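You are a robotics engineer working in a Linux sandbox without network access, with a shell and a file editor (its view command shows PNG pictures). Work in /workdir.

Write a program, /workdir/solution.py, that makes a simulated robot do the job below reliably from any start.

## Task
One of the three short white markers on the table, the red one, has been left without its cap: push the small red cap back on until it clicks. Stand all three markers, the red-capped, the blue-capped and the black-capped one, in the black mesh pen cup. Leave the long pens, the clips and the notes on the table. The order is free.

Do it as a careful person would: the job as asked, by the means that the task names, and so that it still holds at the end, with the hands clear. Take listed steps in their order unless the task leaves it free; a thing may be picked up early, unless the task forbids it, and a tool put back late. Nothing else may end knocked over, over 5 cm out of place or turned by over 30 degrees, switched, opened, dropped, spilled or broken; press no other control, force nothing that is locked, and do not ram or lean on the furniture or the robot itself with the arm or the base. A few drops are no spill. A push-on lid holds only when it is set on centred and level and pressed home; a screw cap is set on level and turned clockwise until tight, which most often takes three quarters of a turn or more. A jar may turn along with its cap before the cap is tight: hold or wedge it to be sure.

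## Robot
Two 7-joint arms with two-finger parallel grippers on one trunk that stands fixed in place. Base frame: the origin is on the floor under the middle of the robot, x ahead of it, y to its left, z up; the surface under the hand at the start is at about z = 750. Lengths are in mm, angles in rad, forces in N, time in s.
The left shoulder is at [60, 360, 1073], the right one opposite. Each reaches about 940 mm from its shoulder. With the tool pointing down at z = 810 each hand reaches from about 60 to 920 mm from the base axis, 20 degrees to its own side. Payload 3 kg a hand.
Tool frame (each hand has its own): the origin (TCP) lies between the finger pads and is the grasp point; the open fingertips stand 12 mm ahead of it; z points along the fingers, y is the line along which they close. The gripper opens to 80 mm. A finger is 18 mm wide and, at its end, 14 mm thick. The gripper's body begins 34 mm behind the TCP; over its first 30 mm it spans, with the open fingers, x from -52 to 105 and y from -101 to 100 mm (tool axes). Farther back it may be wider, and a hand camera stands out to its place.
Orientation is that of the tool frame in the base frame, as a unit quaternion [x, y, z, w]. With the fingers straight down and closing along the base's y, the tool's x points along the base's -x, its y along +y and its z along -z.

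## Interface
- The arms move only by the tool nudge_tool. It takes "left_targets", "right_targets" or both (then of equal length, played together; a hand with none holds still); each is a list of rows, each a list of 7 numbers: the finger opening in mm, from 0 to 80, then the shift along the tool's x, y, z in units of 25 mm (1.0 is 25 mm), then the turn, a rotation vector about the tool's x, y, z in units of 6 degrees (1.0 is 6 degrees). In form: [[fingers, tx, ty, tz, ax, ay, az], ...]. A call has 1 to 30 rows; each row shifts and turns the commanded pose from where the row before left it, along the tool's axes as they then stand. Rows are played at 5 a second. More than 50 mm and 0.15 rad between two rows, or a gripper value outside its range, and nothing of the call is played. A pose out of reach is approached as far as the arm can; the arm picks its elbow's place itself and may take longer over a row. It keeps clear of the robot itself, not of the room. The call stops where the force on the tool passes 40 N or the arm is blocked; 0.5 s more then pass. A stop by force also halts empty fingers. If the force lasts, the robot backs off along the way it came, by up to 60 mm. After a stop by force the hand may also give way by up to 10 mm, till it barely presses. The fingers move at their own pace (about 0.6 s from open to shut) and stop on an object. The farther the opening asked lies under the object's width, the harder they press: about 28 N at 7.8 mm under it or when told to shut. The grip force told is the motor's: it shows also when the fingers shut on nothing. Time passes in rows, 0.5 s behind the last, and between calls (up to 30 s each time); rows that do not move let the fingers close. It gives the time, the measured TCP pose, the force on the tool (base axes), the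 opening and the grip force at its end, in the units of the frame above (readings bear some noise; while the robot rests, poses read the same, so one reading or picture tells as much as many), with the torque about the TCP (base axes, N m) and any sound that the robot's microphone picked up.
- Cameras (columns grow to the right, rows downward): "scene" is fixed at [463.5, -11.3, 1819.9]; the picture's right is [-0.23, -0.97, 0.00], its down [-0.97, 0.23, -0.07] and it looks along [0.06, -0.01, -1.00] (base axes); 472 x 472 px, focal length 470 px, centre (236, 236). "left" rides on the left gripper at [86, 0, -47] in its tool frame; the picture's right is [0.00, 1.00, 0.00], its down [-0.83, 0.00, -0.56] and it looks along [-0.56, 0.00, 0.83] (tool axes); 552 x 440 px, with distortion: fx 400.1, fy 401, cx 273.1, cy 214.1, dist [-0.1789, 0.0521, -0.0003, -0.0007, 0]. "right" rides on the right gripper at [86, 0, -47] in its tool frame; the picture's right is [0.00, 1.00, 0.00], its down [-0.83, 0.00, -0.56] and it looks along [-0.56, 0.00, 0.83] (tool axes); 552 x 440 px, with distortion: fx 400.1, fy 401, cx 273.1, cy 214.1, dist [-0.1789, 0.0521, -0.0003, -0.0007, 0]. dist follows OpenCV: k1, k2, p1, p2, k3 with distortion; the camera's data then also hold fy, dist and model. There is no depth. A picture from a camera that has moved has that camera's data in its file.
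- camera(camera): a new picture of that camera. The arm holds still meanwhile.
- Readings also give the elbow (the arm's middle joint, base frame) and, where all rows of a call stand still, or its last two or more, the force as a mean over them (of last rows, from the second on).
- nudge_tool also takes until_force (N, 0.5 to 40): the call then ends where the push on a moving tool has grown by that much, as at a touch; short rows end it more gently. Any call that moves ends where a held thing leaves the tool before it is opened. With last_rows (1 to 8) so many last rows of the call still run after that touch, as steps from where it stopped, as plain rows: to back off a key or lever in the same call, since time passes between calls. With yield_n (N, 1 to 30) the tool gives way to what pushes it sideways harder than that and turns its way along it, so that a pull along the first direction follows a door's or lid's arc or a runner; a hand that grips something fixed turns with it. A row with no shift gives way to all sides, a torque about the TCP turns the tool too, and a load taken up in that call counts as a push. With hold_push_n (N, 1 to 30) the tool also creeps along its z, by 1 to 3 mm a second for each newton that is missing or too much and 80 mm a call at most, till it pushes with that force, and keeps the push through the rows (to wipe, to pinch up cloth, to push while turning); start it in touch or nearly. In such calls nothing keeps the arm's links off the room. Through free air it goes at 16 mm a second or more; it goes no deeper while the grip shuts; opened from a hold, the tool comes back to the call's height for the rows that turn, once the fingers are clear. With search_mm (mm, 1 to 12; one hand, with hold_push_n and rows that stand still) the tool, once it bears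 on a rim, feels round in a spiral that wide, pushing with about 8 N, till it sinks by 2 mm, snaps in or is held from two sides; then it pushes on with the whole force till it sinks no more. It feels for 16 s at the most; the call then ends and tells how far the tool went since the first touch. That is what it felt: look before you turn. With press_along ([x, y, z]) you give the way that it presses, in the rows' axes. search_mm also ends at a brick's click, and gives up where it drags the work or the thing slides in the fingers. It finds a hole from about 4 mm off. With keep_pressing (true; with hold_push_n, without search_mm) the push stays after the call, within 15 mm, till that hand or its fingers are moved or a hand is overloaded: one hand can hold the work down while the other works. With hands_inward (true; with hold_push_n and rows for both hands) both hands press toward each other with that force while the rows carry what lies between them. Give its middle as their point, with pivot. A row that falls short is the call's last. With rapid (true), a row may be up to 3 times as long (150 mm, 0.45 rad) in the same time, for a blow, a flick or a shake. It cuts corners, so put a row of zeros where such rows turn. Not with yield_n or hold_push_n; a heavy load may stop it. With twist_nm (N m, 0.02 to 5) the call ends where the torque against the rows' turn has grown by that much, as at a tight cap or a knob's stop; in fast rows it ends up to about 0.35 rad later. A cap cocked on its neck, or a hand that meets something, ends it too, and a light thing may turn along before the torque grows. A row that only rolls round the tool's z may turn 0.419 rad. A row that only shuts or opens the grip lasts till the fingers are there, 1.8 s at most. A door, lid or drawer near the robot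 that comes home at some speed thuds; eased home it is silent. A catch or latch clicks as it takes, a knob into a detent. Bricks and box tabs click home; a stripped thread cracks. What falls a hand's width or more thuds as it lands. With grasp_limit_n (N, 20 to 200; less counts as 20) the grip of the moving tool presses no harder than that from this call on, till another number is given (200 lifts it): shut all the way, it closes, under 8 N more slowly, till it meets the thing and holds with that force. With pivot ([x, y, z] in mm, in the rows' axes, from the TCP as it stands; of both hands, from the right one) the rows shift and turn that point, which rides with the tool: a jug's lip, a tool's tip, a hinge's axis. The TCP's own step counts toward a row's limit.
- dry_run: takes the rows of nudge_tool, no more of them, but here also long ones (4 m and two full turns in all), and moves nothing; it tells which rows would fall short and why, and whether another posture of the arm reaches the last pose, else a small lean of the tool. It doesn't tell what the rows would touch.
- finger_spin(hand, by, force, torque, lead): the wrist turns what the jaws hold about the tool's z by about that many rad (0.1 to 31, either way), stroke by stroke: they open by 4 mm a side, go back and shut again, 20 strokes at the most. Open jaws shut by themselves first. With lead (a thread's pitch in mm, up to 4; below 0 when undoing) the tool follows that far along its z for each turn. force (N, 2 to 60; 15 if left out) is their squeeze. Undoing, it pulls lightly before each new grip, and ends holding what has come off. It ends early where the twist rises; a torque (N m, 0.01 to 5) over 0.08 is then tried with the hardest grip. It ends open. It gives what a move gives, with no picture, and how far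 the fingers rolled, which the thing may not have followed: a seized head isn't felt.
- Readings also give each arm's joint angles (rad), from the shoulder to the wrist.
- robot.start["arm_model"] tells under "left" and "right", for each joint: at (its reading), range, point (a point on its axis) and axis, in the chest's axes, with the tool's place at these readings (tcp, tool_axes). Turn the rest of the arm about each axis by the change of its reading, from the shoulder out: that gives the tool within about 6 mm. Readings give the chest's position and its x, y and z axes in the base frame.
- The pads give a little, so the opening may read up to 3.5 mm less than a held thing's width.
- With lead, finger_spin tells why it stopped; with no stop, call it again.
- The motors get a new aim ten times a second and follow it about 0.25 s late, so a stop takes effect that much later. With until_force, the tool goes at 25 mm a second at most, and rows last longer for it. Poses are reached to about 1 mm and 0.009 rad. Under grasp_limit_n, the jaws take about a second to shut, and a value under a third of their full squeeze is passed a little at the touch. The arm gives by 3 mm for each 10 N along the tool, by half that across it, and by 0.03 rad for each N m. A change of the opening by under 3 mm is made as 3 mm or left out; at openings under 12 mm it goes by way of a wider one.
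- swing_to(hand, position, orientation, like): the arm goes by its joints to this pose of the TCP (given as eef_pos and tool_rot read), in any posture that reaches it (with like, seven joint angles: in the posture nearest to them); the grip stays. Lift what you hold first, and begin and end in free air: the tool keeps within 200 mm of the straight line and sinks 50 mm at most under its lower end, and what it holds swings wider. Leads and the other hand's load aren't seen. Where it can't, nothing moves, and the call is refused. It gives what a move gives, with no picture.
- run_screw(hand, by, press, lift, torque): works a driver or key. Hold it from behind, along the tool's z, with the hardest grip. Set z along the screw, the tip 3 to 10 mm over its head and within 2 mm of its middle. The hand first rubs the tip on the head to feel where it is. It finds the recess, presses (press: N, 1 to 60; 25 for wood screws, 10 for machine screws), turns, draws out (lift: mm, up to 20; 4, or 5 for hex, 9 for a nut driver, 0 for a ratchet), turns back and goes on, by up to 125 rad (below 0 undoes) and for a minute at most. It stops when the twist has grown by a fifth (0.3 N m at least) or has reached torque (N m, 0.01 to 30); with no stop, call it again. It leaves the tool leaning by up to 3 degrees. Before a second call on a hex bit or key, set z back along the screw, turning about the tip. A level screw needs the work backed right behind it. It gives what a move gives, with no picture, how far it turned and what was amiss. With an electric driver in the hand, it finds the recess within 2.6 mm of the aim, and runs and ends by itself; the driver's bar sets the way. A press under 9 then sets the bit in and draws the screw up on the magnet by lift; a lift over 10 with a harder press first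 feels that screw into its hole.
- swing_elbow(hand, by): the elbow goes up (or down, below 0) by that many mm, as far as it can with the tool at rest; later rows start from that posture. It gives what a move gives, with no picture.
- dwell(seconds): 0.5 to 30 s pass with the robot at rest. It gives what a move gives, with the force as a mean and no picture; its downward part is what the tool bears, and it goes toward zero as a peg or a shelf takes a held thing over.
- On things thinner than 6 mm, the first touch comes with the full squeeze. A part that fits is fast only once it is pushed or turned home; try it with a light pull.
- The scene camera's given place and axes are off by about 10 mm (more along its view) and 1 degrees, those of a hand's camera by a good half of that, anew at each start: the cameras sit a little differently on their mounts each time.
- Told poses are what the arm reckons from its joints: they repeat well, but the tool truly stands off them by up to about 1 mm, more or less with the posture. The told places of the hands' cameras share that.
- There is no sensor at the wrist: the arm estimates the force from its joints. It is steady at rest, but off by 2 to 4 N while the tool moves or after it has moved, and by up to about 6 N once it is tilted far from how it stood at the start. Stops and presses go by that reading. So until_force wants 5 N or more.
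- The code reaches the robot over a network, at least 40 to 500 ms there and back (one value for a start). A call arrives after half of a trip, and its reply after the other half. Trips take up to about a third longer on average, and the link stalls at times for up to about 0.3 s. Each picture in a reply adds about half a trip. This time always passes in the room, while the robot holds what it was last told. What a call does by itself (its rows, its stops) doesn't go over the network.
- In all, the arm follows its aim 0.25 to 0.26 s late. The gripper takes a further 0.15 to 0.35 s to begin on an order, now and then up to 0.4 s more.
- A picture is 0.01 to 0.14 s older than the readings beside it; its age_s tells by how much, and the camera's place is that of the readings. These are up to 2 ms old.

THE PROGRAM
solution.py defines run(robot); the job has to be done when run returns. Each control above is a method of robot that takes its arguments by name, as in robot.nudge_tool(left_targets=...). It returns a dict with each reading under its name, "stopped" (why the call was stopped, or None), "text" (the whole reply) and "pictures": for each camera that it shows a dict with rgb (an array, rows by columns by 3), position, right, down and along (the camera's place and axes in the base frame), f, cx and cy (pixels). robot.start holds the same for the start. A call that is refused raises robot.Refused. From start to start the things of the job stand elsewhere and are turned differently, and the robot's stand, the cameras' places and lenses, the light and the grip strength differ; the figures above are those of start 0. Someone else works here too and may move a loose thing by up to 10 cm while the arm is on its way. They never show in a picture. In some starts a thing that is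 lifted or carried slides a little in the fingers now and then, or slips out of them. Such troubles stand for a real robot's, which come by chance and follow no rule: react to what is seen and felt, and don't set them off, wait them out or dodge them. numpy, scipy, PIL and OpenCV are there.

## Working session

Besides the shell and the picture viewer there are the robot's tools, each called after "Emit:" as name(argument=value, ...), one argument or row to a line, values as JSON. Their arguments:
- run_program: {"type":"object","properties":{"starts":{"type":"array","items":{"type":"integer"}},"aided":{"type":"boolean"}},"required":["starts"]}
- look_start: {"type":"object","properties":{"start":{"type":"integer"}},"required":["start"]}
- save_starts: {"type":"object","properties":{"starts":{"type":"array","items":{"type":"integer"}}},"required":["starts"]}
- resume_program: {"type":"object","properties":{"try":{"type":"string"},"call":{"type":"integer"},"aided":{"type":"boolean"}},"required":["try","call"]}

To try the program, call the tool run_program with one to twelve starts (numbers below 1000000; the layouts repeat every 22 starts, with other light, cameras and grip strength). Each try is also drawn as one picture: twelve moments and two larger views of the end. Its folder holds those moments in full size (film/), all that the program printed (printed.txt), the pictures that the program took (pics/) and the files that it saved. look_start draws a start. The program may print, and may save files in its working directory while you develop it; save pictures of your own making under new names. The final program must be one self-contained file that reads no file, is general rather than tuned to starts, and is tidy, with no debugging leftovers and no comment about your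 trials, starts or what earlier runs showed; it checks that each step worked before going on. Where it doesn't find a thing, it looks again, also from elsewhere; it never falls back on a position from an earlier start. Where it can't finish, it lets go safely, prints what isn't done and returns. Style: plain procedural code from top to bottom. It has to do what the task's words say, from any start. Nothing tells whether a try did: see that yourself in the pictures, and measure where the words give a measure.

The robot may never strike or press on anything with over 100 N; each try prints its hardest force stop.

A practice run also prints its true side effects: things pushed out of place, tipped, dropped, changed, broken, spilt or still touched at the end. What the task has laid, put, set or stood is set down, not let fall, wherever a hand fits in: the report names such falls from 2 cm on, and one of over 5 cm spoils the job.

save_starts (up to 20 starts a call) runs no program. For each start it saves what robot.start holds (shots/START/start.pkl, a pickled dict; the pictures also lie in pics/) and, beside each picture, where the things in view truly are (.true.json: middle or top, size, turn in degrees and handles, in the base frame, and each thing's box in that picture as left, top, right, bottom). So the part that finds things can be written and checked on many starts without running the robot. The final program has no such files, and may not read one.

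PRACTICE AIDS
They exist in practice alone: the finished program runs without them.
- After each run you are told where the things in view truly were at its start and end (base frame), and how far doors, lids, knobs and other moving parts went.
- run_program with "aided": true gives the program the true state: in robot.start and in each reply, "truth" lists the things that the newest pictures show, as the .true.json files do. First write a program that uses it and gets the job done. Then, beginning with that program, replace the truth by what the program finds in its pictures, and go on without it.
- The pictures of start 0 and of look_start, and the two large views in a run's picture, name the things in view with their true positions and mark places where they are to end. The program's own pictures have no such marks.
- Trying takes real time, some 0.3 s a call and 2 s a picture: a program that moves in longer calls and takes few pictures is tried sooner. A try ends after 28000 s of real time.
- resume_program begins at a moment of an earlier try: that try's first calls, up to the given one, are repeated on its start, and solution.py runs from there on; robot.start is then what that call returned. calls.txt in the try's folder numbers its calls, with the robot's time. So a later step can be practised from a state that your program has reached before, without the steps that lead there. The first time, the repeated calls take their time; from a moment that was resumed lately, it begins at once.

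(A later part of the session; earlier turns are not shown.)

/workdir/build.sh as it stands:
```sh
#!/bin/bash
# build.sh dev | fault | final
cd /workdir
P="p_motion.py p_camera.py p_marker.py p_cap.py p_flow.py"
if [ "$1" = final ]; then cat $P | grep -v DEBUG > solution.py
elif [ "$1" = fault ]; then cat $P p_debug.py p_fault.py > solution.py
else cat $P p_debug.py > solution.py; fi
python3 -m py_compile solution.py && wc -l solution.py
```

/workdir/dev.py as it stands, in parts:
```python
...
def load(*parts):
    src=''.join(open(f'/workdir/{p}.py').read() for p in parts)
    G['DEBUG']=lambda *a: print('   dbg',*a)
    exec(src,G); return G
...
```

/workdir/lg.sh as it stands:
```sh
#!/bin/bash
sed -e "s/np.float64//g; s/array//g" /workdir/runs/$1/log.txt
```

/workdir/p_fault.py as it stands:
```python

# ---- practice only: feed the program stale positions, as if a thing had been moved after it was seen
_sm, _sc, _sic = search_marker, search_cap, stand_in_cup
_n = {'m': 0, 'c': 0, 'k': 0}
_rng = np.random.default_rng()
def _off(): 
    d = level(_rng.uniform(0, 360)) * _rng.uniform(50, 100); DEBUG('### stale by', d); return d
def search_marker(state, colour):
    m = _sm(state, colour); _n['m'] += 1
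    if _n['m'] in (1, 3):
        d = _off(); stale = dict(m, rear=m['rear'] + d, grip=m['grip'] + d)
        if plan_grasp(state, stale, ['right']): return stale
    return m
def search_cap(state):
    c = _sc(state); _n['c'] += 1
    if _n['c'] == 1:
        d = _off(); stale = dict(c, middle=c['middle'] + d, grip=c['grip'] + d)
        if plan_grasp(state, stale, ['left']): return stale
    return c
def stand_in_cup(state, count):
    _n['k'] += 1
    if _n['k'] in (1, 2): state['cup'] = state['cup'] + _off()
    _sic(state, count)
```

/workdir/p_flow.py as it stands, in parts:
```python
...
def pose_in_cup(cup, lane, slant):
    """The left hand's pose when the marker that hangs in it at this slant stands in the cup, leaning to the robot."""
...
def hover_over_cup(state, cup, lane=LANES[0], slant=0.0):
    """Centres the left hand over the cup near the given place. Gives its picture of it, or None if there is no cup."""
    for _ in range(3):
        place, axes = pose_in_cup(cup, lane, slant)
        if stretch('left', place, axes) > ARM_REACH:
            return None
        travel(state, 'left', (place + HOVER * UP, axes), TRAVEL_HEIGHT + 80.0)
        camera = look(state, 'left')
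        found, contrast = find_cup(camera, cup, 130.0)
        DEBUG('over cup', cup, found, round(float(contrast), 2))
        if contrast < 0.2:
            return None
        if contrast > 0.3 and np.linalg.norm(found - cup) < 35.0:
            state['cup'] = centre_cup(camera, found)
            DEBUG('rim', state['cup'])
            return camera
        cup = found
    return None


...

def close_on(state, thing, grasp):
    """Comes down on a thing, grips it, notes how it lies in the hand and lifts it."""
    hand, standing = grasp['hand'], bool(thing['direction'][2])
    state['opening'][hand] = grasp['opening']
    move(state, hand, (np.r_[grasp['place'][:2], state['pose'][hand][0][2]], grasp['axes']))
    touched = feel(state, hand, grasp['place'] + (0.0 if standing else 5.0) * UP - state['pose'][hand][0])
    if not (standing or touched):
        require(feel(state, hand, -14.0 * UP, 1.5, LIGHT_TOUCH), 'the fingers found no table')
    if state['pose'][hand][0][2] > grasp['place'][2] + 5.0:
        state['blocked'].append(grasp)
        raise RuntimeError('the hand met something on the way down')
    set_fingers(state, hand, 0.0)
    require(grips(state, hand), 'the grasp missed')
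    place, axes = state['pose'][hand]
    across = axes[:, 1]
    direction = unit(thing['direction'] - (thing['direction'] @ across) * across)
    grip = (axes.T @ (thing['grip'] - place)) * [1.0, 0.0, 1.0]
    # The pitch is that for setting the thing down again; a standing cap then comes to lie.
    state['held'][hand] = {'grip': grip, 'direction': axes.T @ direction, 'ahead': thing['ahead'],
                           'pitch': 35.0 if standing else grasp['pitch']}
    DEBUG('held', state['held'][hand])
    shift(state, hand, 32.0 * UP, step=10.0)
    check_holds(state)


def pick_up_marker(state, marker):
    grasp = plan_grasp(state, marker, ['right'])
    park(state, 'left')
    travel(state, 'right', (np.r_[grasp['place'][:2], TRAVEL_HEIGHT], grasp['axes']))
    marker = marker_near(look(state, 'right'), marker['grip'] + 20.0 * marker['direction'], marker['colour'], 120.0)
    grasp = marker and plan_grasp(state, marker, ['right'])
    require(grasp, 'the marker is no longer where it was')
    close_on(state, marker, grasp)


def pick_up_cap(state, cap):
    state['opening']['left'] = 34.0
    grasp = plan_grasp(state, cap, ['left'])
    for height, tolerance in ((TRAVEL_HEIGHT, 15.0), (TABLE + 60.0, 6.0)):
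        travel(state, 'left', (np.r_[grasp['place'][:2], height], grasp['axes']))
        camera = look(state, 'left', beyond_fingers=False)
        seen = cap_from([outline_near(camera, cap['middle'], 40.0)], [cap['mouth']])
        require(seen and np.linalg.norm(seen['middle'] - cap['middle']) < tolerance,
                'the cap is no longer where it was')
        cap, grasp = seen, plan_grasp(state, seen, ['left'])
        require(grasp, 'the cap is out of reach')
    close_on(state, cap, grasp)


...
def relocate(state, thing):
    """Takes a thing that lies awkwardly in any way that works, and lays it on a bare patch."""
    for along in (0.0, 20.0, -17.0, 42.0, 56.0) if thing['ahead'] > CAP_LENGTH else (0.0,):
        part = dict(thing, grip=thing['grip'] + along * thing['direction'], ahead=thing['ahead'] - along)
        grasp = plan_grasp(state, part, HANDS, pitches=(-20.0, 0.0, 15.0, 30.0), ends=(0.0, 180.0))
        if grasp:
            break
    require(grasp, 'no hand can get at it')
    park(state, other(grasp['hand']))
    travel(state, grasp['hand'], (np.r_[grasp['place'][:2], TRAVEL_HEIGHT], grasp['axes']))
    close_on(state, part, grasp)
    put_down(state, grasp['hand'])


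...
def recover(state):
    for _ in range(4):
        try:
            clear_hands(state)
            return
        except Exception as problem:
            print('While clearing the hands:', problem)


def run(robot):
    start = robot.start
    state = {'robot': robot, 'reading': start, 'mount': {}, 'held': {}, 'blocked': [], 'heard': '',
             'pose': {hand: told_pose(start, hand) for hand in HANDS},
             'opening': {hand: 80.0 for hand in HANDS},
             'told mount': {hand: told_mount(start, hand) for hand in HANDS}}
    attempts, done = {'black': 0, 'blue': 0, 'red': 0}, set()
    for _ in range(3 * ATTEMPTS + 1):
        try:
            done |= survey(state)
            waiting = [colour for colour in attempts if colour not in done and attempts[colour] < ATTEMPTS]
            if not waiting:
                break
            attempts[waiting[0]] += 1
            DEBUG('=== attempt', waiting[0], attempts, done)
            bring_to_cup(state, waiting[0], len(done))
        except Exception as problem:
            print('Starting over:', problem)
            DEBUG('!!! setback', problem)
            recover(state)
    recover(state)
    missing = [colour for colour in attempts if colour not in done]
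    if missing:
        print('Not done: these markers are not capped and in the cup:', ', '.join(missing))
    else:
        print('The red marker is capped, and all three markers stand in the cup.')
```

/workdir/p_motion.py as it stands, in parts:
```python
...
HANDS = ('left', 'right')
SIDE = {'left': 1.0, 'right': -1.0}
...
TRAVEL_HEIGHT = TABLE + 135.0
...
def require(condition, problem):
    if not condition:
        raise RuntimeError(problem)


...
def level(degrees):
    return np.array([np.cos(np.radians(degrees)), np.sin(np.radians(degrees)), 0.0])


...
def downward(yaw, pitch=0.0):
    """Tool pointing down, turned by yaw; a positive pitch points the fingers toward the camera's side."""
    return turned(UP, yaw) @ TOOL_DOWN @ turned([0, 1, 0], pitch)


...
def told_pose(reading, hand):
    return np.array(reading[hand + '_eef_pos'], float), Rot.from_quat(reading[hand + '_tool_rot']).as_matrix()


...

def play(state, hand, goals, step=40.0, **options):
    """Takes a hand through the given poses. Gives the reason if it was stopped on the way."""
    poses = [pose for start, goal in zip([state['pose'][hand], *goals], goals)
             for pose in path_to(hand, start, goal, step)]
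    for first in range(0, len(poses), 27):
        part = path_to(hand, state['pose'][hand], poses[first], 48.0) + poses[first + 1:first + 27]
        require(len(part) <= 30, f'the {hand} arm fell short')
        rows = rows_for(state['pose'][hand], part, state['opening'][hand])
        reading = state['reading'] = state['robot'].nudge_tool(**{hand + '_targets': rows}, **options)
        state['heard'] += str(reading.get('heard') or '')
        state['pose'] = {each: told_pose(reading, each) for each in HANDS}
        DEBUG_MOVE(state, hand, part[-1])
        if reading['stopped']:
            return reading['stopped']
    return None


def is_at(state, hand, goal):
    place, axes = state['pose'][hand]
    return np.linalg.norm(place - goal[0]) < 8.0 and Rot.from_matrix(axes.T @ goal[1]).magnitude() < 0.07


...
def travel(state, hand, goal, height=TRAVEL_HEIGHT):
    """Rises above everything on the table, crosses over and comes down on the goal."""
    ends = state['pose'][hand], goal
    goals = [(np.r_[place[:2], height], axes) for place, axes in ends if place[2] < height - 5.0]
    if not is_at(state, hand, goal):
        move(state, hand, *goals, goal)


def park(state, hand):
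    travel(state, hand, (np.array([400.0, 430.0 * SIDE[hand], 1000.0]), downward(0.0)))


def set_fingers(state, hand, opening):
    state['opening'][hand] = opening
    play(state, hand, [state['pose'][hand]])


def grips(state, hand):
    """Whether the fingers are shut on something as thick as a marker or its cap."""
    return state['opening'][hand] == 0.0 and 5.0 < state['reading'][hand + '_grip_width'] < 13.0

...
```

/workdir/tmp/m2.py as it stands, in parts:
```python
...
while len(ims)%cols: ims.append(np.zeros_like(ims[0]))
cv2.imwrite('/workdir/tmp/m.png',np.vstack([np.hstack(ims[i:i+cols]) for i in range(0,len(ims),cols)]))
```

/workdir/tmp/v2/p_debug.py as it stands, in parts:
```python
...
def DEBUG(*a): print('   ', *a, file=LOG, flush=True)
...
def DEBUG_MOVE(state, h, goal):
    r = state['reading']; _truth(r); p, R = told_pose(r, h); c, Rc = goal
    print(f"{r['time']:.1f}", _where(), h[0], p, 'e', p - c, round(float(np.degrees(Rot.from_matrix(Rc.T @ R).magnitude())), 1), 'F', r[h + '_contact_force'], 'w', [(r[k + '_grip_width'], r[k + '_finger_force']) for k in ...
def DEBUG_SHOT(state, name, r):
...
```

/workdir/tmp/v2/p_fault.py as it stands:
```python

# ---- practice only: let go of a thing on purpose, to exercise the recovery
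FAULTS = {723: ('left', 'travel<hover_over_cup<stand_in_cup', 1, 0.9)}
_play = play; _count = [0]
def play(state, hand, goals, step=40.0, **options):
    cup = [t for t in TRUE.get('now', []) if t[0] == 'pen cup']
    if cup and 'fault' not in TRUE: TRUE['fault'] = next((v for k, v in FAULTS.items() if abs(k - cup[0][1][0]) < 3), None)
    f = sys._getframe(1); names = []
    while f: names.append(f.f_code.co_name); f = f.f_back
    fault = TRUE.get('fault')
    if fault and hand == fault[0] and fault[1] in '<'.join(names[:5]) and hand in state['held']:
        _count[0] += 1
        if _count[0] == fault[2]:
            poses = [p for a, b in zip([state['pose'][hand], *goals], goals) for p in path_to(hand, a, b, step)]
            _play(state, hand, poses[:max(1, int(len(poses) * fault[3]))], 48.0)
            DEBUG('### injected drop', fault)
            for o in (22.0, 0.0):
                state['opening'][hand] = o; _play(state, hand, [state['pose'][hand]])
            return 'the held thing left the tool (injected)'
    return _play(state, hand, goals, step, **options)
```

View /workdir/runs/018_start110/film.png

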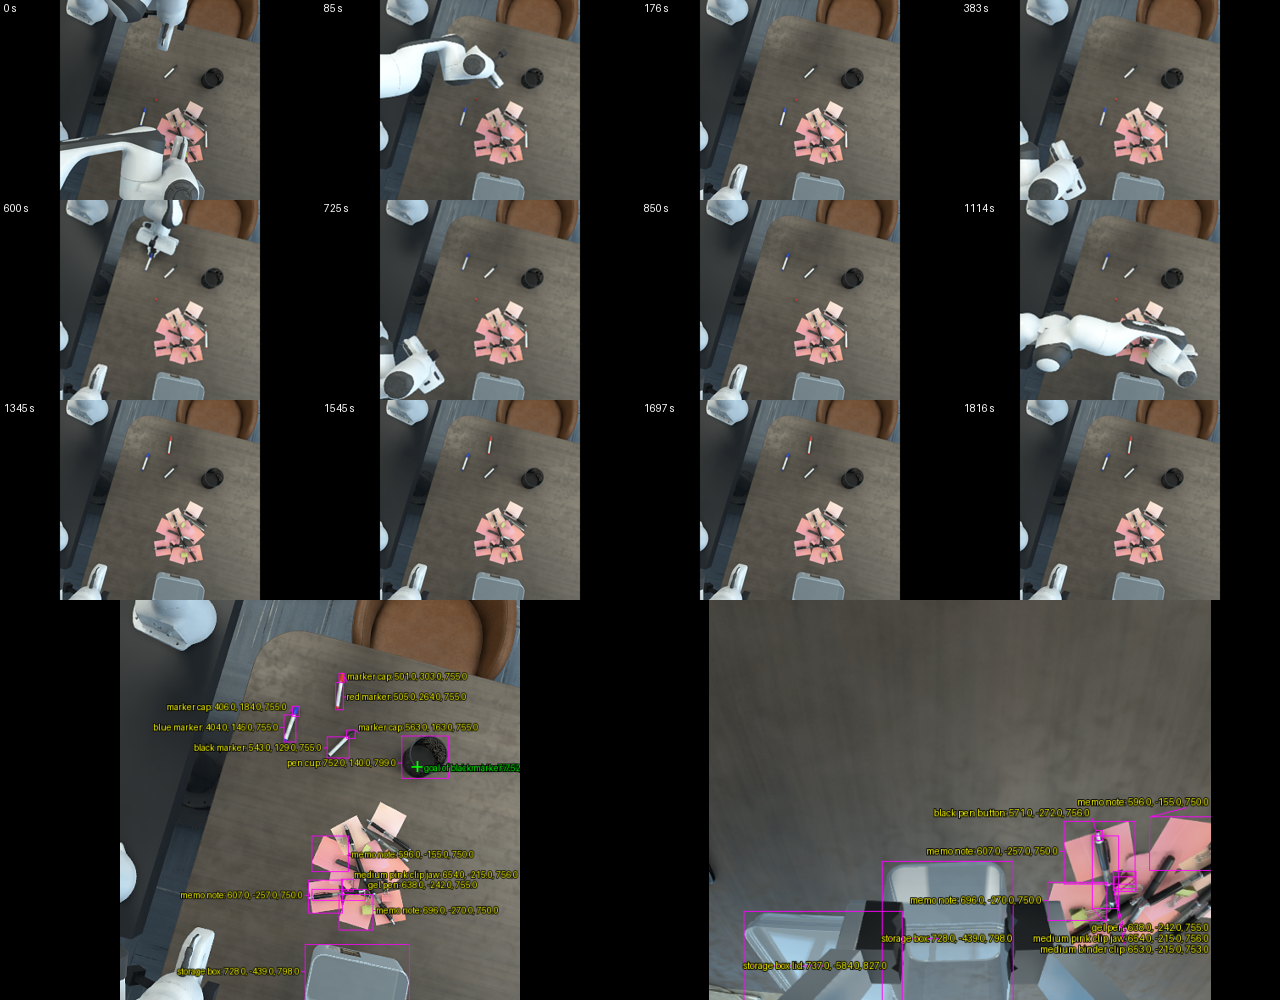

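```bash
cd /workdir && ls runs/018_start110 | head -20; head -c 900 runs/018_start110/calls.txt; echo; python3 - <<'EOF'
import pickle
s=pickle.load(open('shots/0/start.pkl','rb'))
for h in ('left','right'):
    m=s['arm_model'][h]
    js = m['joints'] if 'joints' in m else m
    print(h, [(j['at'],j['range']) for j in js] if isinstance(js,list) else js)
EOF
echo; ./lg.sh 018_start110 | grep "park\|fell short" | grep " r \|fell" | awk '{print $1,$2,$(NF)}' | paste -s | cut -c1-2500; echo; ./lg.sh 018_start110 | grep -B2 "fell short" | grep -v "^--" | tail -12 | cut -c1-220; cat kin.py | head -70
```

```text
calls.txt
film
film.png
log.txt
pics
printed.txt
shots.pkl
solution.py
1 2.2 s nudge_tool
2 3.3 s nudge_tool
3 3.7 s camera
4 7.7 s nudge_tool
5 8.8 s nudge_tool
6 9.2 s camera
7 11.1 s camera
8 17.8 s nudge_tool
9 18.2 s camera
10 25.4 s nudge_tool
11 29.3 s nudge_tool
12 29.7 s camera
13 36.7 s nudge_tool
14 38.1 s nudge_tool
15 38.4 s camera
16 39.8 s nudge_tool
17 41.5 s nudge_tool
18 42.6 s nudge_tool
19 44.3 s nudge_tool
20 50.7 s nudge_tool
21 53.2 s nudge_tool
22 53.6 s camera
23 60.4 s nudge_tool
24 60.8 s camera
25 67.9 s nudge_tool
26 72.5 s nudge_tool
27 72.9 s camera
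28 79.9 s nudge_tool
29 81.8 s nudge_tool
30 82.9 s nudge_tool
31 84.0 s nudge_tool
32 85.1 s nudge_tool
33 86.1 s nudge_tool
34 92.6 s nudge_tool
35 94.9 s nudge_tool
36 95.3 s camera
37 102.0 s nudge_tool
38 102.5 s camera
39 109.6 s nudge_tool
40 113.6 s nudge_tool
41 114.0 s camera
42 120.9 s nudge_tool
43 122.0 s nudge_tool
44 123.1 s nudge_tool
45 124.3 s nudge_tool
46 125.4 
left {'at': [0.13666, 0.0267, 0.06178, 1.93906, -0.00244, 1.17635, 0.19932], 'range': [[-2.86234, 2.86234], [-1.72788, 1.72788], [-2.86234, 2.86234], [0.10472, 3.03687], [-2.86234, 2.86234], [-0.57596, 3.12414], [-3.64774, 2.07694]], 'point': [[60.0, 360.0, 0.0], [60.0, 360.0, 0.0], [68.3, 358.9, 315.9], [149.2, 342.6, 313.7], [527.8, 266.3, 242.1], [527.8, 266.3, 242.1], [614.0, 248.9, 135.1]], 'axis': [[0.0, 0.0, -1.0], [0.1363, 0.9907, 0.0], [-0.0264, 0.0036, -0.9996], [0.1972, 0.9804, -0.0016], [-0.9048, 0.1827, 0.3847], [0.1982, 0.9802, 0.0007], [0.0004, -0.0007, 1.0]], 'slides': [False, False, False, False, False, False, False], 'tcp': [614.0, 249.0, 35.1], 'tool_axes': [[-1.0, 0.0001, 0.0004], [0.0001, 1.0, 0.0007], [-0.0004, 0.0007, -1.0]]}
right {'at': [0.1309, 0.07941, 0.085, 1.89159, -0.00785, 1.17042, 0.21974], 'range': [[-2.86234, 2.86234], [-1.72788, 1.72788], [-2.86234, 2.86234], [0.10472, 3.03687], [-2.86234, 2.86234], [-0.57596, 3.12414], [-3.64774, 2.07694]], 'point': [[60.0, -360.0, 0.0], [60.0, -360.0, 0.0], [84.8, -356.7, 315.0], [165.2, -339.1, 308.5], [542.0, -256.1, 235.0], [542.0, -256.1, 235.0], [627.9, -237.0, 128.0]], 'axis': [[0.0, 0.0, 1.0], [-0.1305, 0.9914, 0.0], [0.0786, 0.0104, 0.9969], [-0.2139, 0.9768, 0.0067], [0.8992, 0.1996, -0.3893], [-0.2169, 0.9762, -0.0004], [0.0007, -0.0003, -1.0]], 'slides': [False, False, False, False, False, False, False], 'tcp':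 [628.0, -237.0, 28.0], 'tool_axes': [[-1.0, 0.001, -0.0007], [0.001, 1.0, -0.0003], [0.0007, -0.0003, -1.0]]}

7.7 park<calibrate -0.148	50.7 park<clear_hands -0.471	53.2 park<clear_hands 0.321	!!! setback short	92.6 park<clear_hands -0.318	94.9 park<clear_hands 0.305	!!! setback short	132.8 park<clear_hands -0.295	135.0 park<clear_hands 0.295	!!! setback short	173.0 park<clear_hands -0.302	175.1 park<clear_hands 0.312	!!! setback short	215.3 park<clear_hands -0.298	217.4 park<clear_hands 0.309	!!! setback short	257.5 park<clear_hands -0.307	259.7 park<clear_hands 0.309	!!! setback short	298.1 park<clear_hands -0.318	300.6 park<clear_hands 0.316	!!! setback short	340.3 park<clear_hands -0.318	342.6 park<clear_hands 0.312	!!! setback short	382.9 park<clear_hands -0.314	385.3 park<clear_hands 0.309	!!! setback short	424.5 park<clear_hands -0.316	426.7 park<clear_hands 0.302	!!! setback short	467.0 park<clear_hands -0.309	469.1 park<clear_hands 0.312	!!! setback short	507.0 park<clear_hands -0.316	509.1 park<clear_hands 0.312	569.3 park<hand_over 0.307	!!! setback short	644.0 park<clear_hands -0.375	646.5 park<clear_hands 0.302	!!! setback short	684.4 park<clear_hands -0.368	686.9 park<clear_hands 0.318	!!! setback short	725.0 park<clear_hands -0.387	727.5 park<clear_hands 0.311	!!! setback short	765.7 park<clear_hands -0.37	768.2 park<clear_hands 0.323	!!! setback short	807.4 park<clear_hands -0.36	809.7 park<clear_hands 0.321	!!! setback short	847.5 park<clear_hands -0.358	850.0 park<clear_hands 0.321	!!! setback short	889.2 park<clear_hands -0.377	891.9 park<clear_hands 0.307	!!! setback short	931.6 park<clear_hands -0.384	934.1 park<clear_hands 0.305	!!! setback short	973.1 park<clear_hands -0.384	975.6 park<clear_hands 0.307	!!! setback short	1014.7 park<clear_hands -0.367	1017.2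 park<clear_hands 0.326	!!! setback short	1054.8 park<clear_hands -0.37	1057.3 park<clear_hands 0.319	1081.6 park<view_place 0.344	1142.1 park<put_down -0.642	1162.5 park<view_place -0.635	1257.8 park<hand_over -0.705	!!! setback short	1342.3 park<clear_hands -0.412	1344.6 park<clear_hands 0.323	!!! setback short	1391.9 park<clear_hands -0.401	1394.3 park<clear_hands 0.321	!!! setback short	1441.8 park<clear_hands -0.4	1444.1 park<clear_hands 0.316	!!! setback short	1491.3 park<clear_hands -0.396	1493.6 park<clear_hands 0.316	!!! setback short	1542.0 park<clear_hands -0.408	1544.7 park<clear_hands 0.326	!!! setback short	1593.7 park<clear_hands -0.394	1596.2 park<clear_hands 0.316	!!! setback short	1643.6 park<clear_hands -0.408	1645.9 park<clear_hands 0.319	!!! setback short	1694.6 park<

1622.9 pick_up_marker r [504.1 245.3 884.5] e [ 1.1 -0.2 -0.3] 0.5 F [0.9, 0.4, 1.6] w [(25.4, 0.0), (29.6, 0.0)] q7 -3.641  
1624.0 pick_up_marker r [503.3 246.4 884.3] e [-1.6  1.6 -0.7] 12.4 F [0.5, 0.8, 2.7] w [(25.4, 0.0), (29.6, 0.1)] q7 -3.658  
    !!! setback the right arm fell short
1673.6 pick_up_marker r [502.2 245.5 884.1] e [-0.9  0.6 -0.7] 0.2 F [1.7, -0.6, 0.3] w [(25.4, 0.1), (29.6, 0.1)] q7 -3.641  
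1674.7 pick_up_marker r [501.8 246.8 885.2] e [-3.3  2.6  0.2] 12.6 F [1.6, 0.2, 0.1] w [(25.4, 0.0), (29.6, 0.1)] q7 -3.651  
    !!! setback the right arm fell short
1723.6 pick_up_marker r [504.6 246.2 884.9] e [ 1.4  0.9 -0.3] 0.5 F [0.6, 0.9, 0.7] w [(25.4, 0.0), (29.6, 0.0)] q7 -3.649  
1724.7 pick_up_marker r [503.6 247.2 886.2] e [-1.6  2.7  1.2] 12.4 F [0.3, 1.0, -0.1] w [(25.4, 0.1), (29.6, 0.0)] q7 -3.651  
    !!! setback the right arm fell short
1773.2 pick_up_marker r [502.1 245.7 885.6] e [-0.9  0.4  0.6] 0.2 F [-0.7, 0.1, 0.8] w [(25.4, 0.1), (29.6, 0.1)] q7 -3.641  
1774.3 pick_up_marker r [504.1 245.9 885.5] e [-0.9  1.4  0.5] 12.8 F [0.3, -0.3, 1.6] w [(25.4, 0.1), (29.6, 0.0)] q7 -3.651  
    !!! setback the right arm fell short
import numpy as np, pickle
from scipy.spatial.transform import Rotation as Rot
S=pickle.load(open('shots/0/start.pkl','rb'))
AM=S['arm_model']; CH=np.array([0,0,1073.])
def fk(h,q):
    m=AM[h]; R=np.eye(3); t=np.zeros(3); P=[];A=[]
    for i in range(7):
        p=np.array(m['point'][i]); a=np.array(m['axis'][i]); a=a/np.linalg.norm(a)
        P.append(R@p+t+CH); A.append(R@a)
        Ri=Rot.from_rotvec(a*(q[i]-m['at'][i])).as_matrix()
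        t=t+R@(p-Ri@p); R=R@Ri
    return R@np.array(m['tcp'])+t+CH, R@np.array(m['tool_axes']).T, np.array(P), np.array(A)
def ik(h,p,R,q0=None,it=150):
    m=AM[h]; lo,hi=np.array(m['range']).T; q=np.array(m['at'] if q0 is None else q0,float); qr=np.array([0,0.2,0,1.8,0,1.2,-0.7])
    for k in range(it):
        x,Rx,P,A=fk(h,q)
        e=np.r_[(p-x)/300,Rot.from_matrix(R@Rx.T).as_rotvec()]
        J=np.vstack([np.cross(A,x-P).T/300,A.T])
        n=np.linalg.norm(e); e=e*min(1,0.2/max(n,1e-9))
        Ji=J.T@np.linalg.inv(J@J.T+1e-4*np.eye(6))
        g=-(q-(lo+hi)/2)/((hi-lo)/2); g=g**3
        q=np.clip(q+Ji@e+0.1*(np.eye(7)-Ji@J)@g*(k<it-10),lo,hi)
    return q,n,np.minimum(q-lo,hi-q)
```

```bash
cd /workdir && cat > tmp/sub.py <<'EOF'
def sub(path, pairs):
    s = open('/workdir/' + path).read()
    for a, b in pairs:
        assert s.count(a) == 1, (path, s.count(a), a)
        s = s.replace(a, b)
    open('/workdir/' + path, 'w').write(s)
EOF
python3 - <<'EOF'
import sys; sys.path.insert(0,'/workdir/tmp')
from sub import sub
sub('p_motion.py', [
("""def play(state, hand, goals, step=40.0, **options):
""", """def take_in(state, reading):
    state['reading'] = reading
    state['heard'] += str(reading.get('heard') or '')
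    state['pose'] = {hand: told_pose(reading, hand) for hand in HANDS}


def play(state, hand, goals, step=40.0, **options):
"""),
("""        reading = state['reading'] = state['robot'].nudge_tool(**{hand + '_targets': rows}, **options)
        state['heard'] += str(reading.get('heard') or '')
        state['pose'] = {each: told_pose(reading, each) for each in HANDS}
        DEBUG_MOVE(state, hand, part[-1])
        if reading['stopped']:
            return reading['stopped']
""", """        take_in(state, state['robot'].nudge_tool(**{hand + '_targets': rows}, **options))
        DEBUG_MOVE(state, hand, part[-1])
        if state['reading']['stopped']:
            return state['reading']['stopped']
"""),
("""def park(state, hand):
    travel(state, hand, (np.array([400.0, 430.0 * SIDE[hand], 1000.0]), downward(0.0)))
""", """def park(state, hand):
    \"\"\"Takes an empty hand out of the way. The elbow wanders as the arm works, so its first posture is restored.\"\"\"
    place, axes = np.array([400.0, 430.0 * SIDE[hand], 1000.0]), downward(0.0)
    travel(state, hand, (place, axes))
    joints = np.array(state['reading'][hand + '_joint angles'])
    posture = state['posture'].setdefault(hand, joints)
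    if np.abs(joints - posture).max() > 0.2:
        take_in(state, state['robot'].swing_to(hand=hand, position=place.tolist(), like=posture.tolist(),
                                               orientation=Rot.from_matrix(axes).as_quat().tolist()))
        DEBUG('swing'); DEBUG_MOVE(state, hand, (place, axes))
        require(is_at(state, hand, (place, axes)), f'the {hand} arm fell short')
"""),
])
sub('p_flow.py', [
("""def close_on(state, thing, grasp):
""", """def approach(state, grasp, height=TRAVEL_HEIGHT):
    \"\"\"Brings the hand over a grasp. If it doesn't get there, that grasp is not tried again.\"\"\"
    try:
        travel(state, grasp['hand'], (np.r_[grasp['place'][:2], height], grasp['axes']))
    except RuntimeError:
        state['blocked'].append(grasp)
        raise


def close_on(state, thing, grasp):
"""),
("""    travel(state, 'right', (np.r_[grasp['place'][:2], TRAVEL_HEIGHT], grasp['axes']))
""", """    approach(state, grasp)
"""),
("""        travel(state, 'left', (np.r_[grasp['place'][:2], height], grasp['axes']))
""", """        approach(state, grasp, height)
"""),
("""    travel(state, grasp['hand'], (np.r_[grasp['place'][:2], TRAVEL_HEIGHT], grasp['axes']))
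    close_on(state, part""", """    approach(state, grasp)
    close_on(state, part"""),
("""'mount': {}, 'held': {}, 'blocked': [], 'heard': '',
""", """'mount': {}, 'posture': {}, 'held': {}, 'blocked': [], 'heard': '',
"""),
])
sub('p_debug.py', [("'q7', r[h + '_joint angles'][6]", "'q', ' '.join(f'{v:.2f}' for v in r[h + '_joint angles'])")])
EOF
./lg.sh 018_start110 | grep -B12 "cup is no longer" | cut -c1-200 | grep -v "shot"; ./lg.sh 018_start110 | grep -A12 "1[2-3][0-9][0-9].* pick_up_marker r.* 12\.[0-9] F" | head -14 | cut -c1-200
```

```text
    slide -1.75
559.2 feel<hand_over l [467.9  72.7 829.8] e [ 0.  -0.7 -0.2] 0.0 F [1.4, 1.7, 1.3] w [(43.7, 0.0), (9.0, 38.9)] q7 -0.763  
560.7 set_fingers<hand_over l [467.9  72.9 830. ] e [0.  0.2 0.2] 0.0 F [1.4, 1.7, 1.5] w [(9.4, 39.1), (9.0, 39.0)] q7 -0.763  
562.3 set_fingers<hand_over r [484.2  14.8 799. ] e [0. 0. 0.] 0.0 F [2.2, 2.1, 0.3] w [(9.4, 39.2), (30.0, 0.1)] q7 0.578  
564.8 hand_over r [ 484.5 -154.5  879.4] e [0.3 0.7 0.4] 0.1 F [2.3, 3.1, -0.5] w [(9.4, 38.6), (30.0, 0.0)] q7 0.506  
569.3 park<hand_over r [ 400.1 -430.2 1001.3] e [ 0.1 -0.2  1.3] 0.3 F [2.2, 0.2, -0.3] w [(9.4, 39.3), (30.0, 0.1)] q7 0.307  
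    ### stale by [-82.8  22.2   0. ]
575.7 hover_over_cup<stand_in_cup l [593.3 134.3 973.2] e [ 0.6  0.2 -0.5] 0.3 F [-2.7, 0.6, 0.8] w [(9.4, 39.1), (30.0, 0.1)] q7 -1.784  
579.2 hover_over_cup<stand_in_cup l [657.2 166.7 978.4] e [-0.6  0.7  0.1] 0.3 F [0.1, 0.3, 0.8] w [(9.4, 38.9), (30.0, 0.1)] q7 -2.737  
    cup [752.1 141.4 750. ] 0.2 0.11
    over cup [672.1 161.4 750. ] [752.1 141.4 750. ] 0.2
    !!! setback the cup is no longer where it was
--
    slide -2.0
1247.2 feel<hand_over l [469.9  73.3 831.4] e [ 0.3  0.4 -0.3] 0.0 F [0.4, -0.2, 0.7] w [(43.7, 0.0), (9.0, 38.9)] q7 -1.229  
1249.2 set_fingers<hand_over l [470.   73.7 831.5] e [0.1 0.4 0.1] 0.0 F [1.4, 0.4, 0.4] w [(9.8, 38.9), (9.0, 39.1)] q7 -1.229  
1250.7 set_fingers<hand_over r [485.2  14.6 800.7] e [0.  0.  0.1] 0.0 F [1.8, 1.5, -0.4] w [(9.8, 38.6), (29.6, 0.0)] q7 0.586  
1253.4 hand_over r [ 485.2 -156.1  881.3] e [ 0.  -0.7  0.6] 0.2 F [1.1, 2.9, 0.1] w [(9.8, 38.7), (29.6, 0.1)] q7 0.503  
1257.8 park<hand_over r [ 401.3 -429.8 1000.2] e [1.3 0.2 0.2] 0.5 F [0.8, 0.0, 0.6] w [(9.8, 39.2), (29.6, 0.0)] q7 -0.705  
    ### stale by [-86.9  46.9   0. ]
1264.2 hover_over_cup<stand_in_cup l [594.7 152.5 974.2] e [ 1.6 -0.4  0.2] 0.2 F [-0.5, -0.9, 0.9] w [(9.8, 38.9), (29.6, 0.1)] q7 -2.251  
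1267.4 hover_over_cup<stand_in_cup l [651.8 190.9 978. ] e [-0.3 -0.  -0.3] 0.2 F [0.0, 1.4, 0.1] w [(9.8, 38.8), (29.6, 0.1)] q7 -3.081  
    cup [756.5 141.8 750. ] 0.15 0.09
    over cup [666.5 186.8 750. ] [756.5 141.8 750. ] 0.15
    !!! setback the cup is no longer where it was
1322.7 pick_up_marker r [503.8 245.9 886.1] e [-1.2  1.4  1.1] 12.6 F [1.6, 0.1, 1.4] w [(25.4, 0.1), (29.6, 0.0)] q7 -3.648  
    !!! setback the right arm fell short
1323.9 set_fingers<clear_hands l [ 398.4  431.1 1000.4] e [0. 0. 0.] 0.0 F [-0.6, 2.3, 0.5] w [(25.4, 0.1), (29.6, 0.1)] q7 -0.239  
1325.0 set_fingers<clear_hands l [ 398.4  431.1 1000.4] e [0. 0. 0.] 0.0 F [-0.6, 2.1, 0.4] w [(25.4, 0.1), (29.6, 0.1)] q7 -0.239  
1326.1 set_fingers<clear_hands r [503.5 246.1 886.1] e [0. 0. 0.] 0.0 F [1.5, 0.2, 1.2] w [(25.4, 0.0), (29.6, 0.0)] q7 -3.648  
1327.2 set_fingers<clear_hands r [503.5 246.1 886.1] e [0. 0. 0.] 0.0 F [1.6, 0.1, 1.2] w [(25.4, 0.0), (29.6, 0.1)] q7 -3.648  
1328.8 clear_hands<recover l [ 376.7  470.1 1034.5] e [0.1 0.7 0.4] 0.2 F [1.9, -0.3, -1.4] w [(25.4, 0.1), (29.6, 0.1)] q7 -0.33  
1330.3 clear_hands<recover r [502.5 211.4 900.8] e [ -0.8 185.2 -65.4] 1.2 F [1.2, 0.0, -0.6] w [(25.4, 0.1), (29.6, 0.0)] q7 -3.648  
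1331.4 set_fingers<clear_hands l [ 376.9  469.6 1034.1] e [-0.1  0.   0.1] 0.0 F [1.6, 1.8, -2.3] w [(25.4, 0.2), (29.6, 0.0)] q7 -0.328  
1332.5 set_fingers<clear_hands l [ 376.9  469.6 1034.1] e [0. 0. 0.] 0.0 F [1.6, 1.8, -2.3] w [(25.4, 0.1), (29.6, 0.1)] q7 -0.328  
1333.7 set_fingers<clear_hands r [502.4 211.4 900.6] e [0. 0. 0.] 0.0 F [1.1, -0.2, -0.6] w [(25.4, 0.1), (29.6, 0.1)] q7 -3.646  
1334.7 set_fingers<clear_hands r [502.4 211.4 900.6] e [0. 0. 0.] 0.0 F [1.2, -0.1, -0.5] w [(25.4, 0.0), (29.6, 0.1)] q7 -3.646  
1336.0 park<clear_hands l [ 399.4  429.3 1000.3] e [-0.6 -0.7  0.3] 0.4 F [0.4, -0.3, 0.7] w [(25.4, 0.0), (29.6, 0.1)] q7 -0.23  
--
```

```bash
cd /workdir && python3 - <<'EOF'
import sys; sys.path.insert(0,'/workdir/tmp')
from sub import sub
sub('p_flow.py', [
("""    for _ in range(3):
        place, axes = pose_in_cup(cup, lane, slant)""", """    for _ in range(4):
        place, axes = pose_in_cup(cup, lane, slant)"""),
("if contrast < 0.2:", "if contrast < 0.12:"),
])
sub('p_fault.py', [
("def _off(): \n    d = level(_rng.uniform(0, 360)) * _rng.uniform(50, 100);", "_OFF = [(6.7, -66.5), (-82.8, 22.2), (60, 70), (-86.9, 46.9), (70, -60), (0, 95), (90, 0)]\ndef _off(): \n    d = np.r_[_OFF.pop(0), 0.0];"),
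("if _n['k'] in (1, 2):", "if _n['k'] in (1, 2, 3):"),
])
EOF
./build.sh fault
```

```text
1199 solution.py
```

Emit:
run_program(
  starts=[110,124],
  aided=true,
)

```text
start 110: the program ran to its end; ended at 554 s after 219 calls; force stops 0; side effects: none; picture: runs/019_start110/film.png
truly, at the start (base frame, mm): red marker middle [809.0, -156.0, 755.0], turned 15.0 degrees; pen cup middle [752.0, 140.0, 799.0], turned -77.0 degrees; blue marker middle [469.0, -135.0, 755.0], turned 0.0 degrees; black marker middle [543.0, 129.0, 755.0], turned -30.0 degrees; marker cap middle [563.0, 163.0, 755.0], turned -30.0 degrees; gel pen middle [638.0, -242.0, 755.0], turned 113.0 degrees; black pen button middle [688.0, -184.0, 767.0], slid to -0.0 (shut 0.0, open 7.0); medium pink clip jaw middle [654.0, -215.0, 756.0], turned to -0.0 degrees (shut 0.0, open 36.0); medium binder clip middle [653.0, -215.0, 753.0], turned 58.0 degrees; black pen button middle [571.0, -272.0, 756.0], slid to -0.0 (shut 0.0, open 7.0); memo note middle [607.0, -257.0, 750.0], its own corners [[588.0, -307.0, 750.0], [657.0, -276.0, 750.0], [627.0, -207.0, 750.0], [557.0, -237.0, 750.0]], 100% lying open; upper medium pink clip handle middle [666.0, -196.0, 754.0], turned to -0.0 degrees (shut 0.0, open 163.0); black pen refill middle [700.0, -218.0, 756.0], slid to -0.0 (shut 0.0, open 7.0); large green clip jaw middle [722.0, -260.0, 758.0], turned to -0.0 degrees (shut 0.0, open 36.0); lower medium pink clip handle middle [666.0, -196.0, 752.0], turned to -0.0 degrees (shut 0.0, open 163.0); upper large green clip handle middle [712.0, -233.0, 754.0], turned to -0.0 degrees (shut 0.0, open 162.0)
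truly, at the end (base frame, mm): red marker middle [735.0, 134.0, 798.0], turned 134.0 degrees; pen cup middle [752.0, 140.0, 799.0], turned -77.0 degrees; blue marker middle [742.0, 156.0, 798.0], turned 139.0 degrees; black marker middle [735.0, 146.0, 798.0], turned -176.0 degrees; black pen button middle [571.0, -272.0, 756.0], slid to -0.0 (shut 0.0, open 7.0); memo note middle [607.0, -257.0, 750.0], its own corners [[588.0, -307.0, 750.0], [657.0, -276.0, 750.0], [627.0, -207.0, 750.0], [557.0, -237.0, 750.0]], 100% lying open; gel pen middle [638.0, -242.0, 755.0], turned 113.0 degrees; storage box middle [728.0, -439.0, 798.0], turned -87.0 degrees; storage box lid middle [737.0, -584.0, 827.0], turned to 182.3 degrees (shut 0.0, open 182.0); medium pink clip jaw middle [654.0, -215.0, 756.0], turned to -0.0 degrees (shut 0.0, open 36.0); medium binder clip middle [653.0, -215.0, 753.0], turned 58.0 degrees; memo note middle [696.0, -270.0, 750.0], its own corners [[735.0, -234.0, 750.0], [659.0, -231.0, 750.0], [657.0, -307.0, 750.0], [733.0, -310.0, 750.0]], 100% lying open; memo note middle [596.0, -155.0, 750.0], its own corners [[628.0, -198.0, 750.0], [639.0, -123.0, 750.0], [564.0, -111.0, 750.0], [553.0, -186.0, 750.0]], 100% lying open; pen cap middle [630.0, -167.0, 755.0], turned 84.0 degrees; memo note middle [643.0, -183.0, 751.0], its own corners [[678.0, -142.0, 751.0], [602.0, -148.0, 751.0], [609.0, -223.0, 756.0], [684.0, -218.0, 750.0]], 100% lying open; upper medium pink clip handle middle [666.0, -196.0, 754.0], turned to -0.0 degrees (shut 0.0, open 163.0)
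truly, parts that move: black pen button slides from 0 (shut) to 7 (open) mm: -0 at the start, -0 to -0 on the way, -0 at the end; medium pink clip jaw turns from 0 (shut) to 36 (open) degrees: -0 at the start, -0 to -0 on the way, -0 at the end; upper medium pink clip handle turns from 0 (shut) to 163 (open) degrees: -0 at the start, -0 to -0 on the way, -0 at the end; black pen refill slides from 0 (shut) to 7 (open) mm: -0 at the start, -0 to -0 on the way, -0 at the end; large green clip jaw turns from 0 (shut) to 36 (open) degrees: -0 at the start, -0 to -0 on the way, -0 at the end; lower medium pink clip handle turns from 0 (shut) to 163 (open) degrees: -0 at the start, -0 to -0 on the way, -0 at the end; upper large green clip handle turns from 0 (shut) to 162 (open) degrees: -0 at the start, -0 to -0 on the way, -0 at the end; storage box lid turns from 0 (shut) to 182 (open) degrees: 182.3 at the start, 182.3 to 182.3 on the way, 182.3 at the end
Starting over: the marker is no longer where it was
Starting over: the marker is no longer where it was
Starting over: the cap is no longer where it was
The red marker is capped, and all three markers stand in the cup.

start 124: the program ran to its end; ended at 499 s after 232 calls; force stops 0; side effects: none; picture: runs/019_start124/film.png
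truly, at the start (base frame, mm): red marker middle [809.0, -205.0, 755.0], turned 15.0 degrees; pen cup middle [672.0, 29.0, 799.0], turned -167.0 degrees; blue marker middle [469.0, -184.0, 755.0], turned 0.0 degrees; black marker middle [543.0, 79.0, 755.0], turned -30.0 degrees; marker cap middle [563.0, 113.0, 755.0], turned -30.0 degrees; black pen button middle [572.0, -322.0, 756.0], slid to -0.0 (shut 0.0, open 7.0); gel pen middle [638.0, -292.0, 755.0], turned 113.0 degrees; memo note middle [607.0, -307.0, 750.0], its own corners [[588.0, -357.0, 750.0], [657.0, -326.0, 750.0], [627.0, -257.0, 750.0], [557.0, -287.0, 750.0]], 100% lying open; medium pink clip jaw middle [654.0, -265.0, 756.0], turned to -0.0 degrees (shut 0.0, open 36.0); pen cap middle [629.0, -219.0, 756.0], turned 84.0 degrees; medium binder clip middle [653.0, -265.0, 753.0], turned 58.0 degrees; black pen button middle [685.0, -235.0, 767.0], slid to -0.0 (shut 0.0, open 7.0); memo note middle [596.0, -205.0, 750.0], its own corners [[628.0, -248.0, 750.0], [639.0, -173.0, 750.0], [564.0, -161.0, 750.0], [553.0, -236.0, 750.0]], 100% lying open; memo note middle [643.0, -233.0, 751.0], its own corners [[678.0, -192.0, 751.0], [603.0, -198.0, 751.0], [609.0, -273.0, 756.0], [684.0, -268.0, 750.0]], 100% lying open; upper medium pink clip handle middle [666.0, -245.0, 754.0], turned to -0.0 degrees (shut 0.0, open 163.0); lower medium pink clip handle middle [666.0, -246.0, 752.0], turned to -0.0 degrees (shut 0.0, open 163.0)
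truly, at the end (base frame, mm): red marker middle [654.0, 27.0, 798.0], turned 121.0 degrees; pen cup middle [672.0, 29.0, 799.0], turned -167.0 degrees; blue marker middle [665.0, 47.0, 798.0], turned 130.0 degrees; black marker middle [655.0, 39.0, 799.0], turned 179.0 degrees; black pen button middle [572.0, -322.0, 756.0], slid to -0.0 (shut 0.0, open 7.0); memo note middle [607.0, -307.0, 750.0], its own corners [[588.0, -357.0, 750.0], [657.0, -326.0, 750.0], [627.0, -257.0, 750.0], [557.0, -287.0, 750.0]], 100% lying open; gel pen middle [638.0, -292.0, 755.0], turned 113.0 degrees; medium pink clip jaw middle [654.0, -265.0, 756.0], turned to -0.0 degrees (shut 0.0, open 36.0); memo note middle [596.0, -205.0, 750.0], its own corners [[628.0, -248.0, 750.0], [639.0, -173.0, 750.0], [564.0, -161.0, 750.0], [553.0, -236.0, 750.0]], 100% lying open; medium binder clip middle [653.0, -265.0, 753.0], turned 58.0 degrees; pen cap middle [629.0, -219.0, 756.0], turned 84.0 degrees; storage box middle [728.0, -489.0, 798.0], turned -87.0 degrees; memo note middle [643.0, -233.0, 751.0], its own corners [[678.0, -192.0, 751.0], [603.0, -198.0, 751.0], [609.0, -273.0, 756.0], [684.0, -268.0, 750.0]], 100% lying open; memo note middle [696.0, -320.0, 750.0], its own corners [[735.0, -283.0, 750.0], [659.0, -281.0, 750.0], [657.0, -357.0, 750.0], [733.0, -359.0, 750.0]], 100% lying open; upper medium pink clip handle middle [666.0, -245.0, 754.0], turned to -0.0 degrees (shut 0.0, open 163.0); lower medium pink clip handle middle [666.0, -246.0, 752.0], turned to -0.0 degrees (shut 0.0, open 163.0)
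truly, parts that move: black pen button slides from 0 (shut) to 7 (open) mm: -0 at the start, -0 to -0 on the way, -0 at the end; medium pink clip jaw turns from 0 (shut) to 36 (open) degrees: -0 at the start, -0 to -0 on the way, -0 at the end; upper medium pink clip handle turns from 0 (shut) to 163 (open) degrees: -0 at the start, -0 to -0 on the way, -0 at the end; lower medium pink clip handle turns from 0 (shut) to 163 (open) degrees: -0 at the start, -0 to -0 on the way, -0 at the end; black pen refill slides from 0 (shut) to 7 (open) mm: -0 at the start, -0 to -0 on the way, -0 at the end; clear pen refill slides from 0 (shut) to 7 (open) mm: -0 at the start, -0 to -0 on the way, -0 at the end; small pink clip jaw turns from 0 (shut) to 36 (open) degrees: -0 at the start, -0 to -0 on the way, -0 at the end; medium green clip jaw turns from 0 (shut) to 36 (open) degrees: -0 at the start, -0 to -0 on the way, -0 at the end
Starting over: the marker is no longer where it was
Starting over: the marker is no longer where it was
Starting over: the cap is no longer where it was
The red marker is capped, and all three markers stand in the cup.
```

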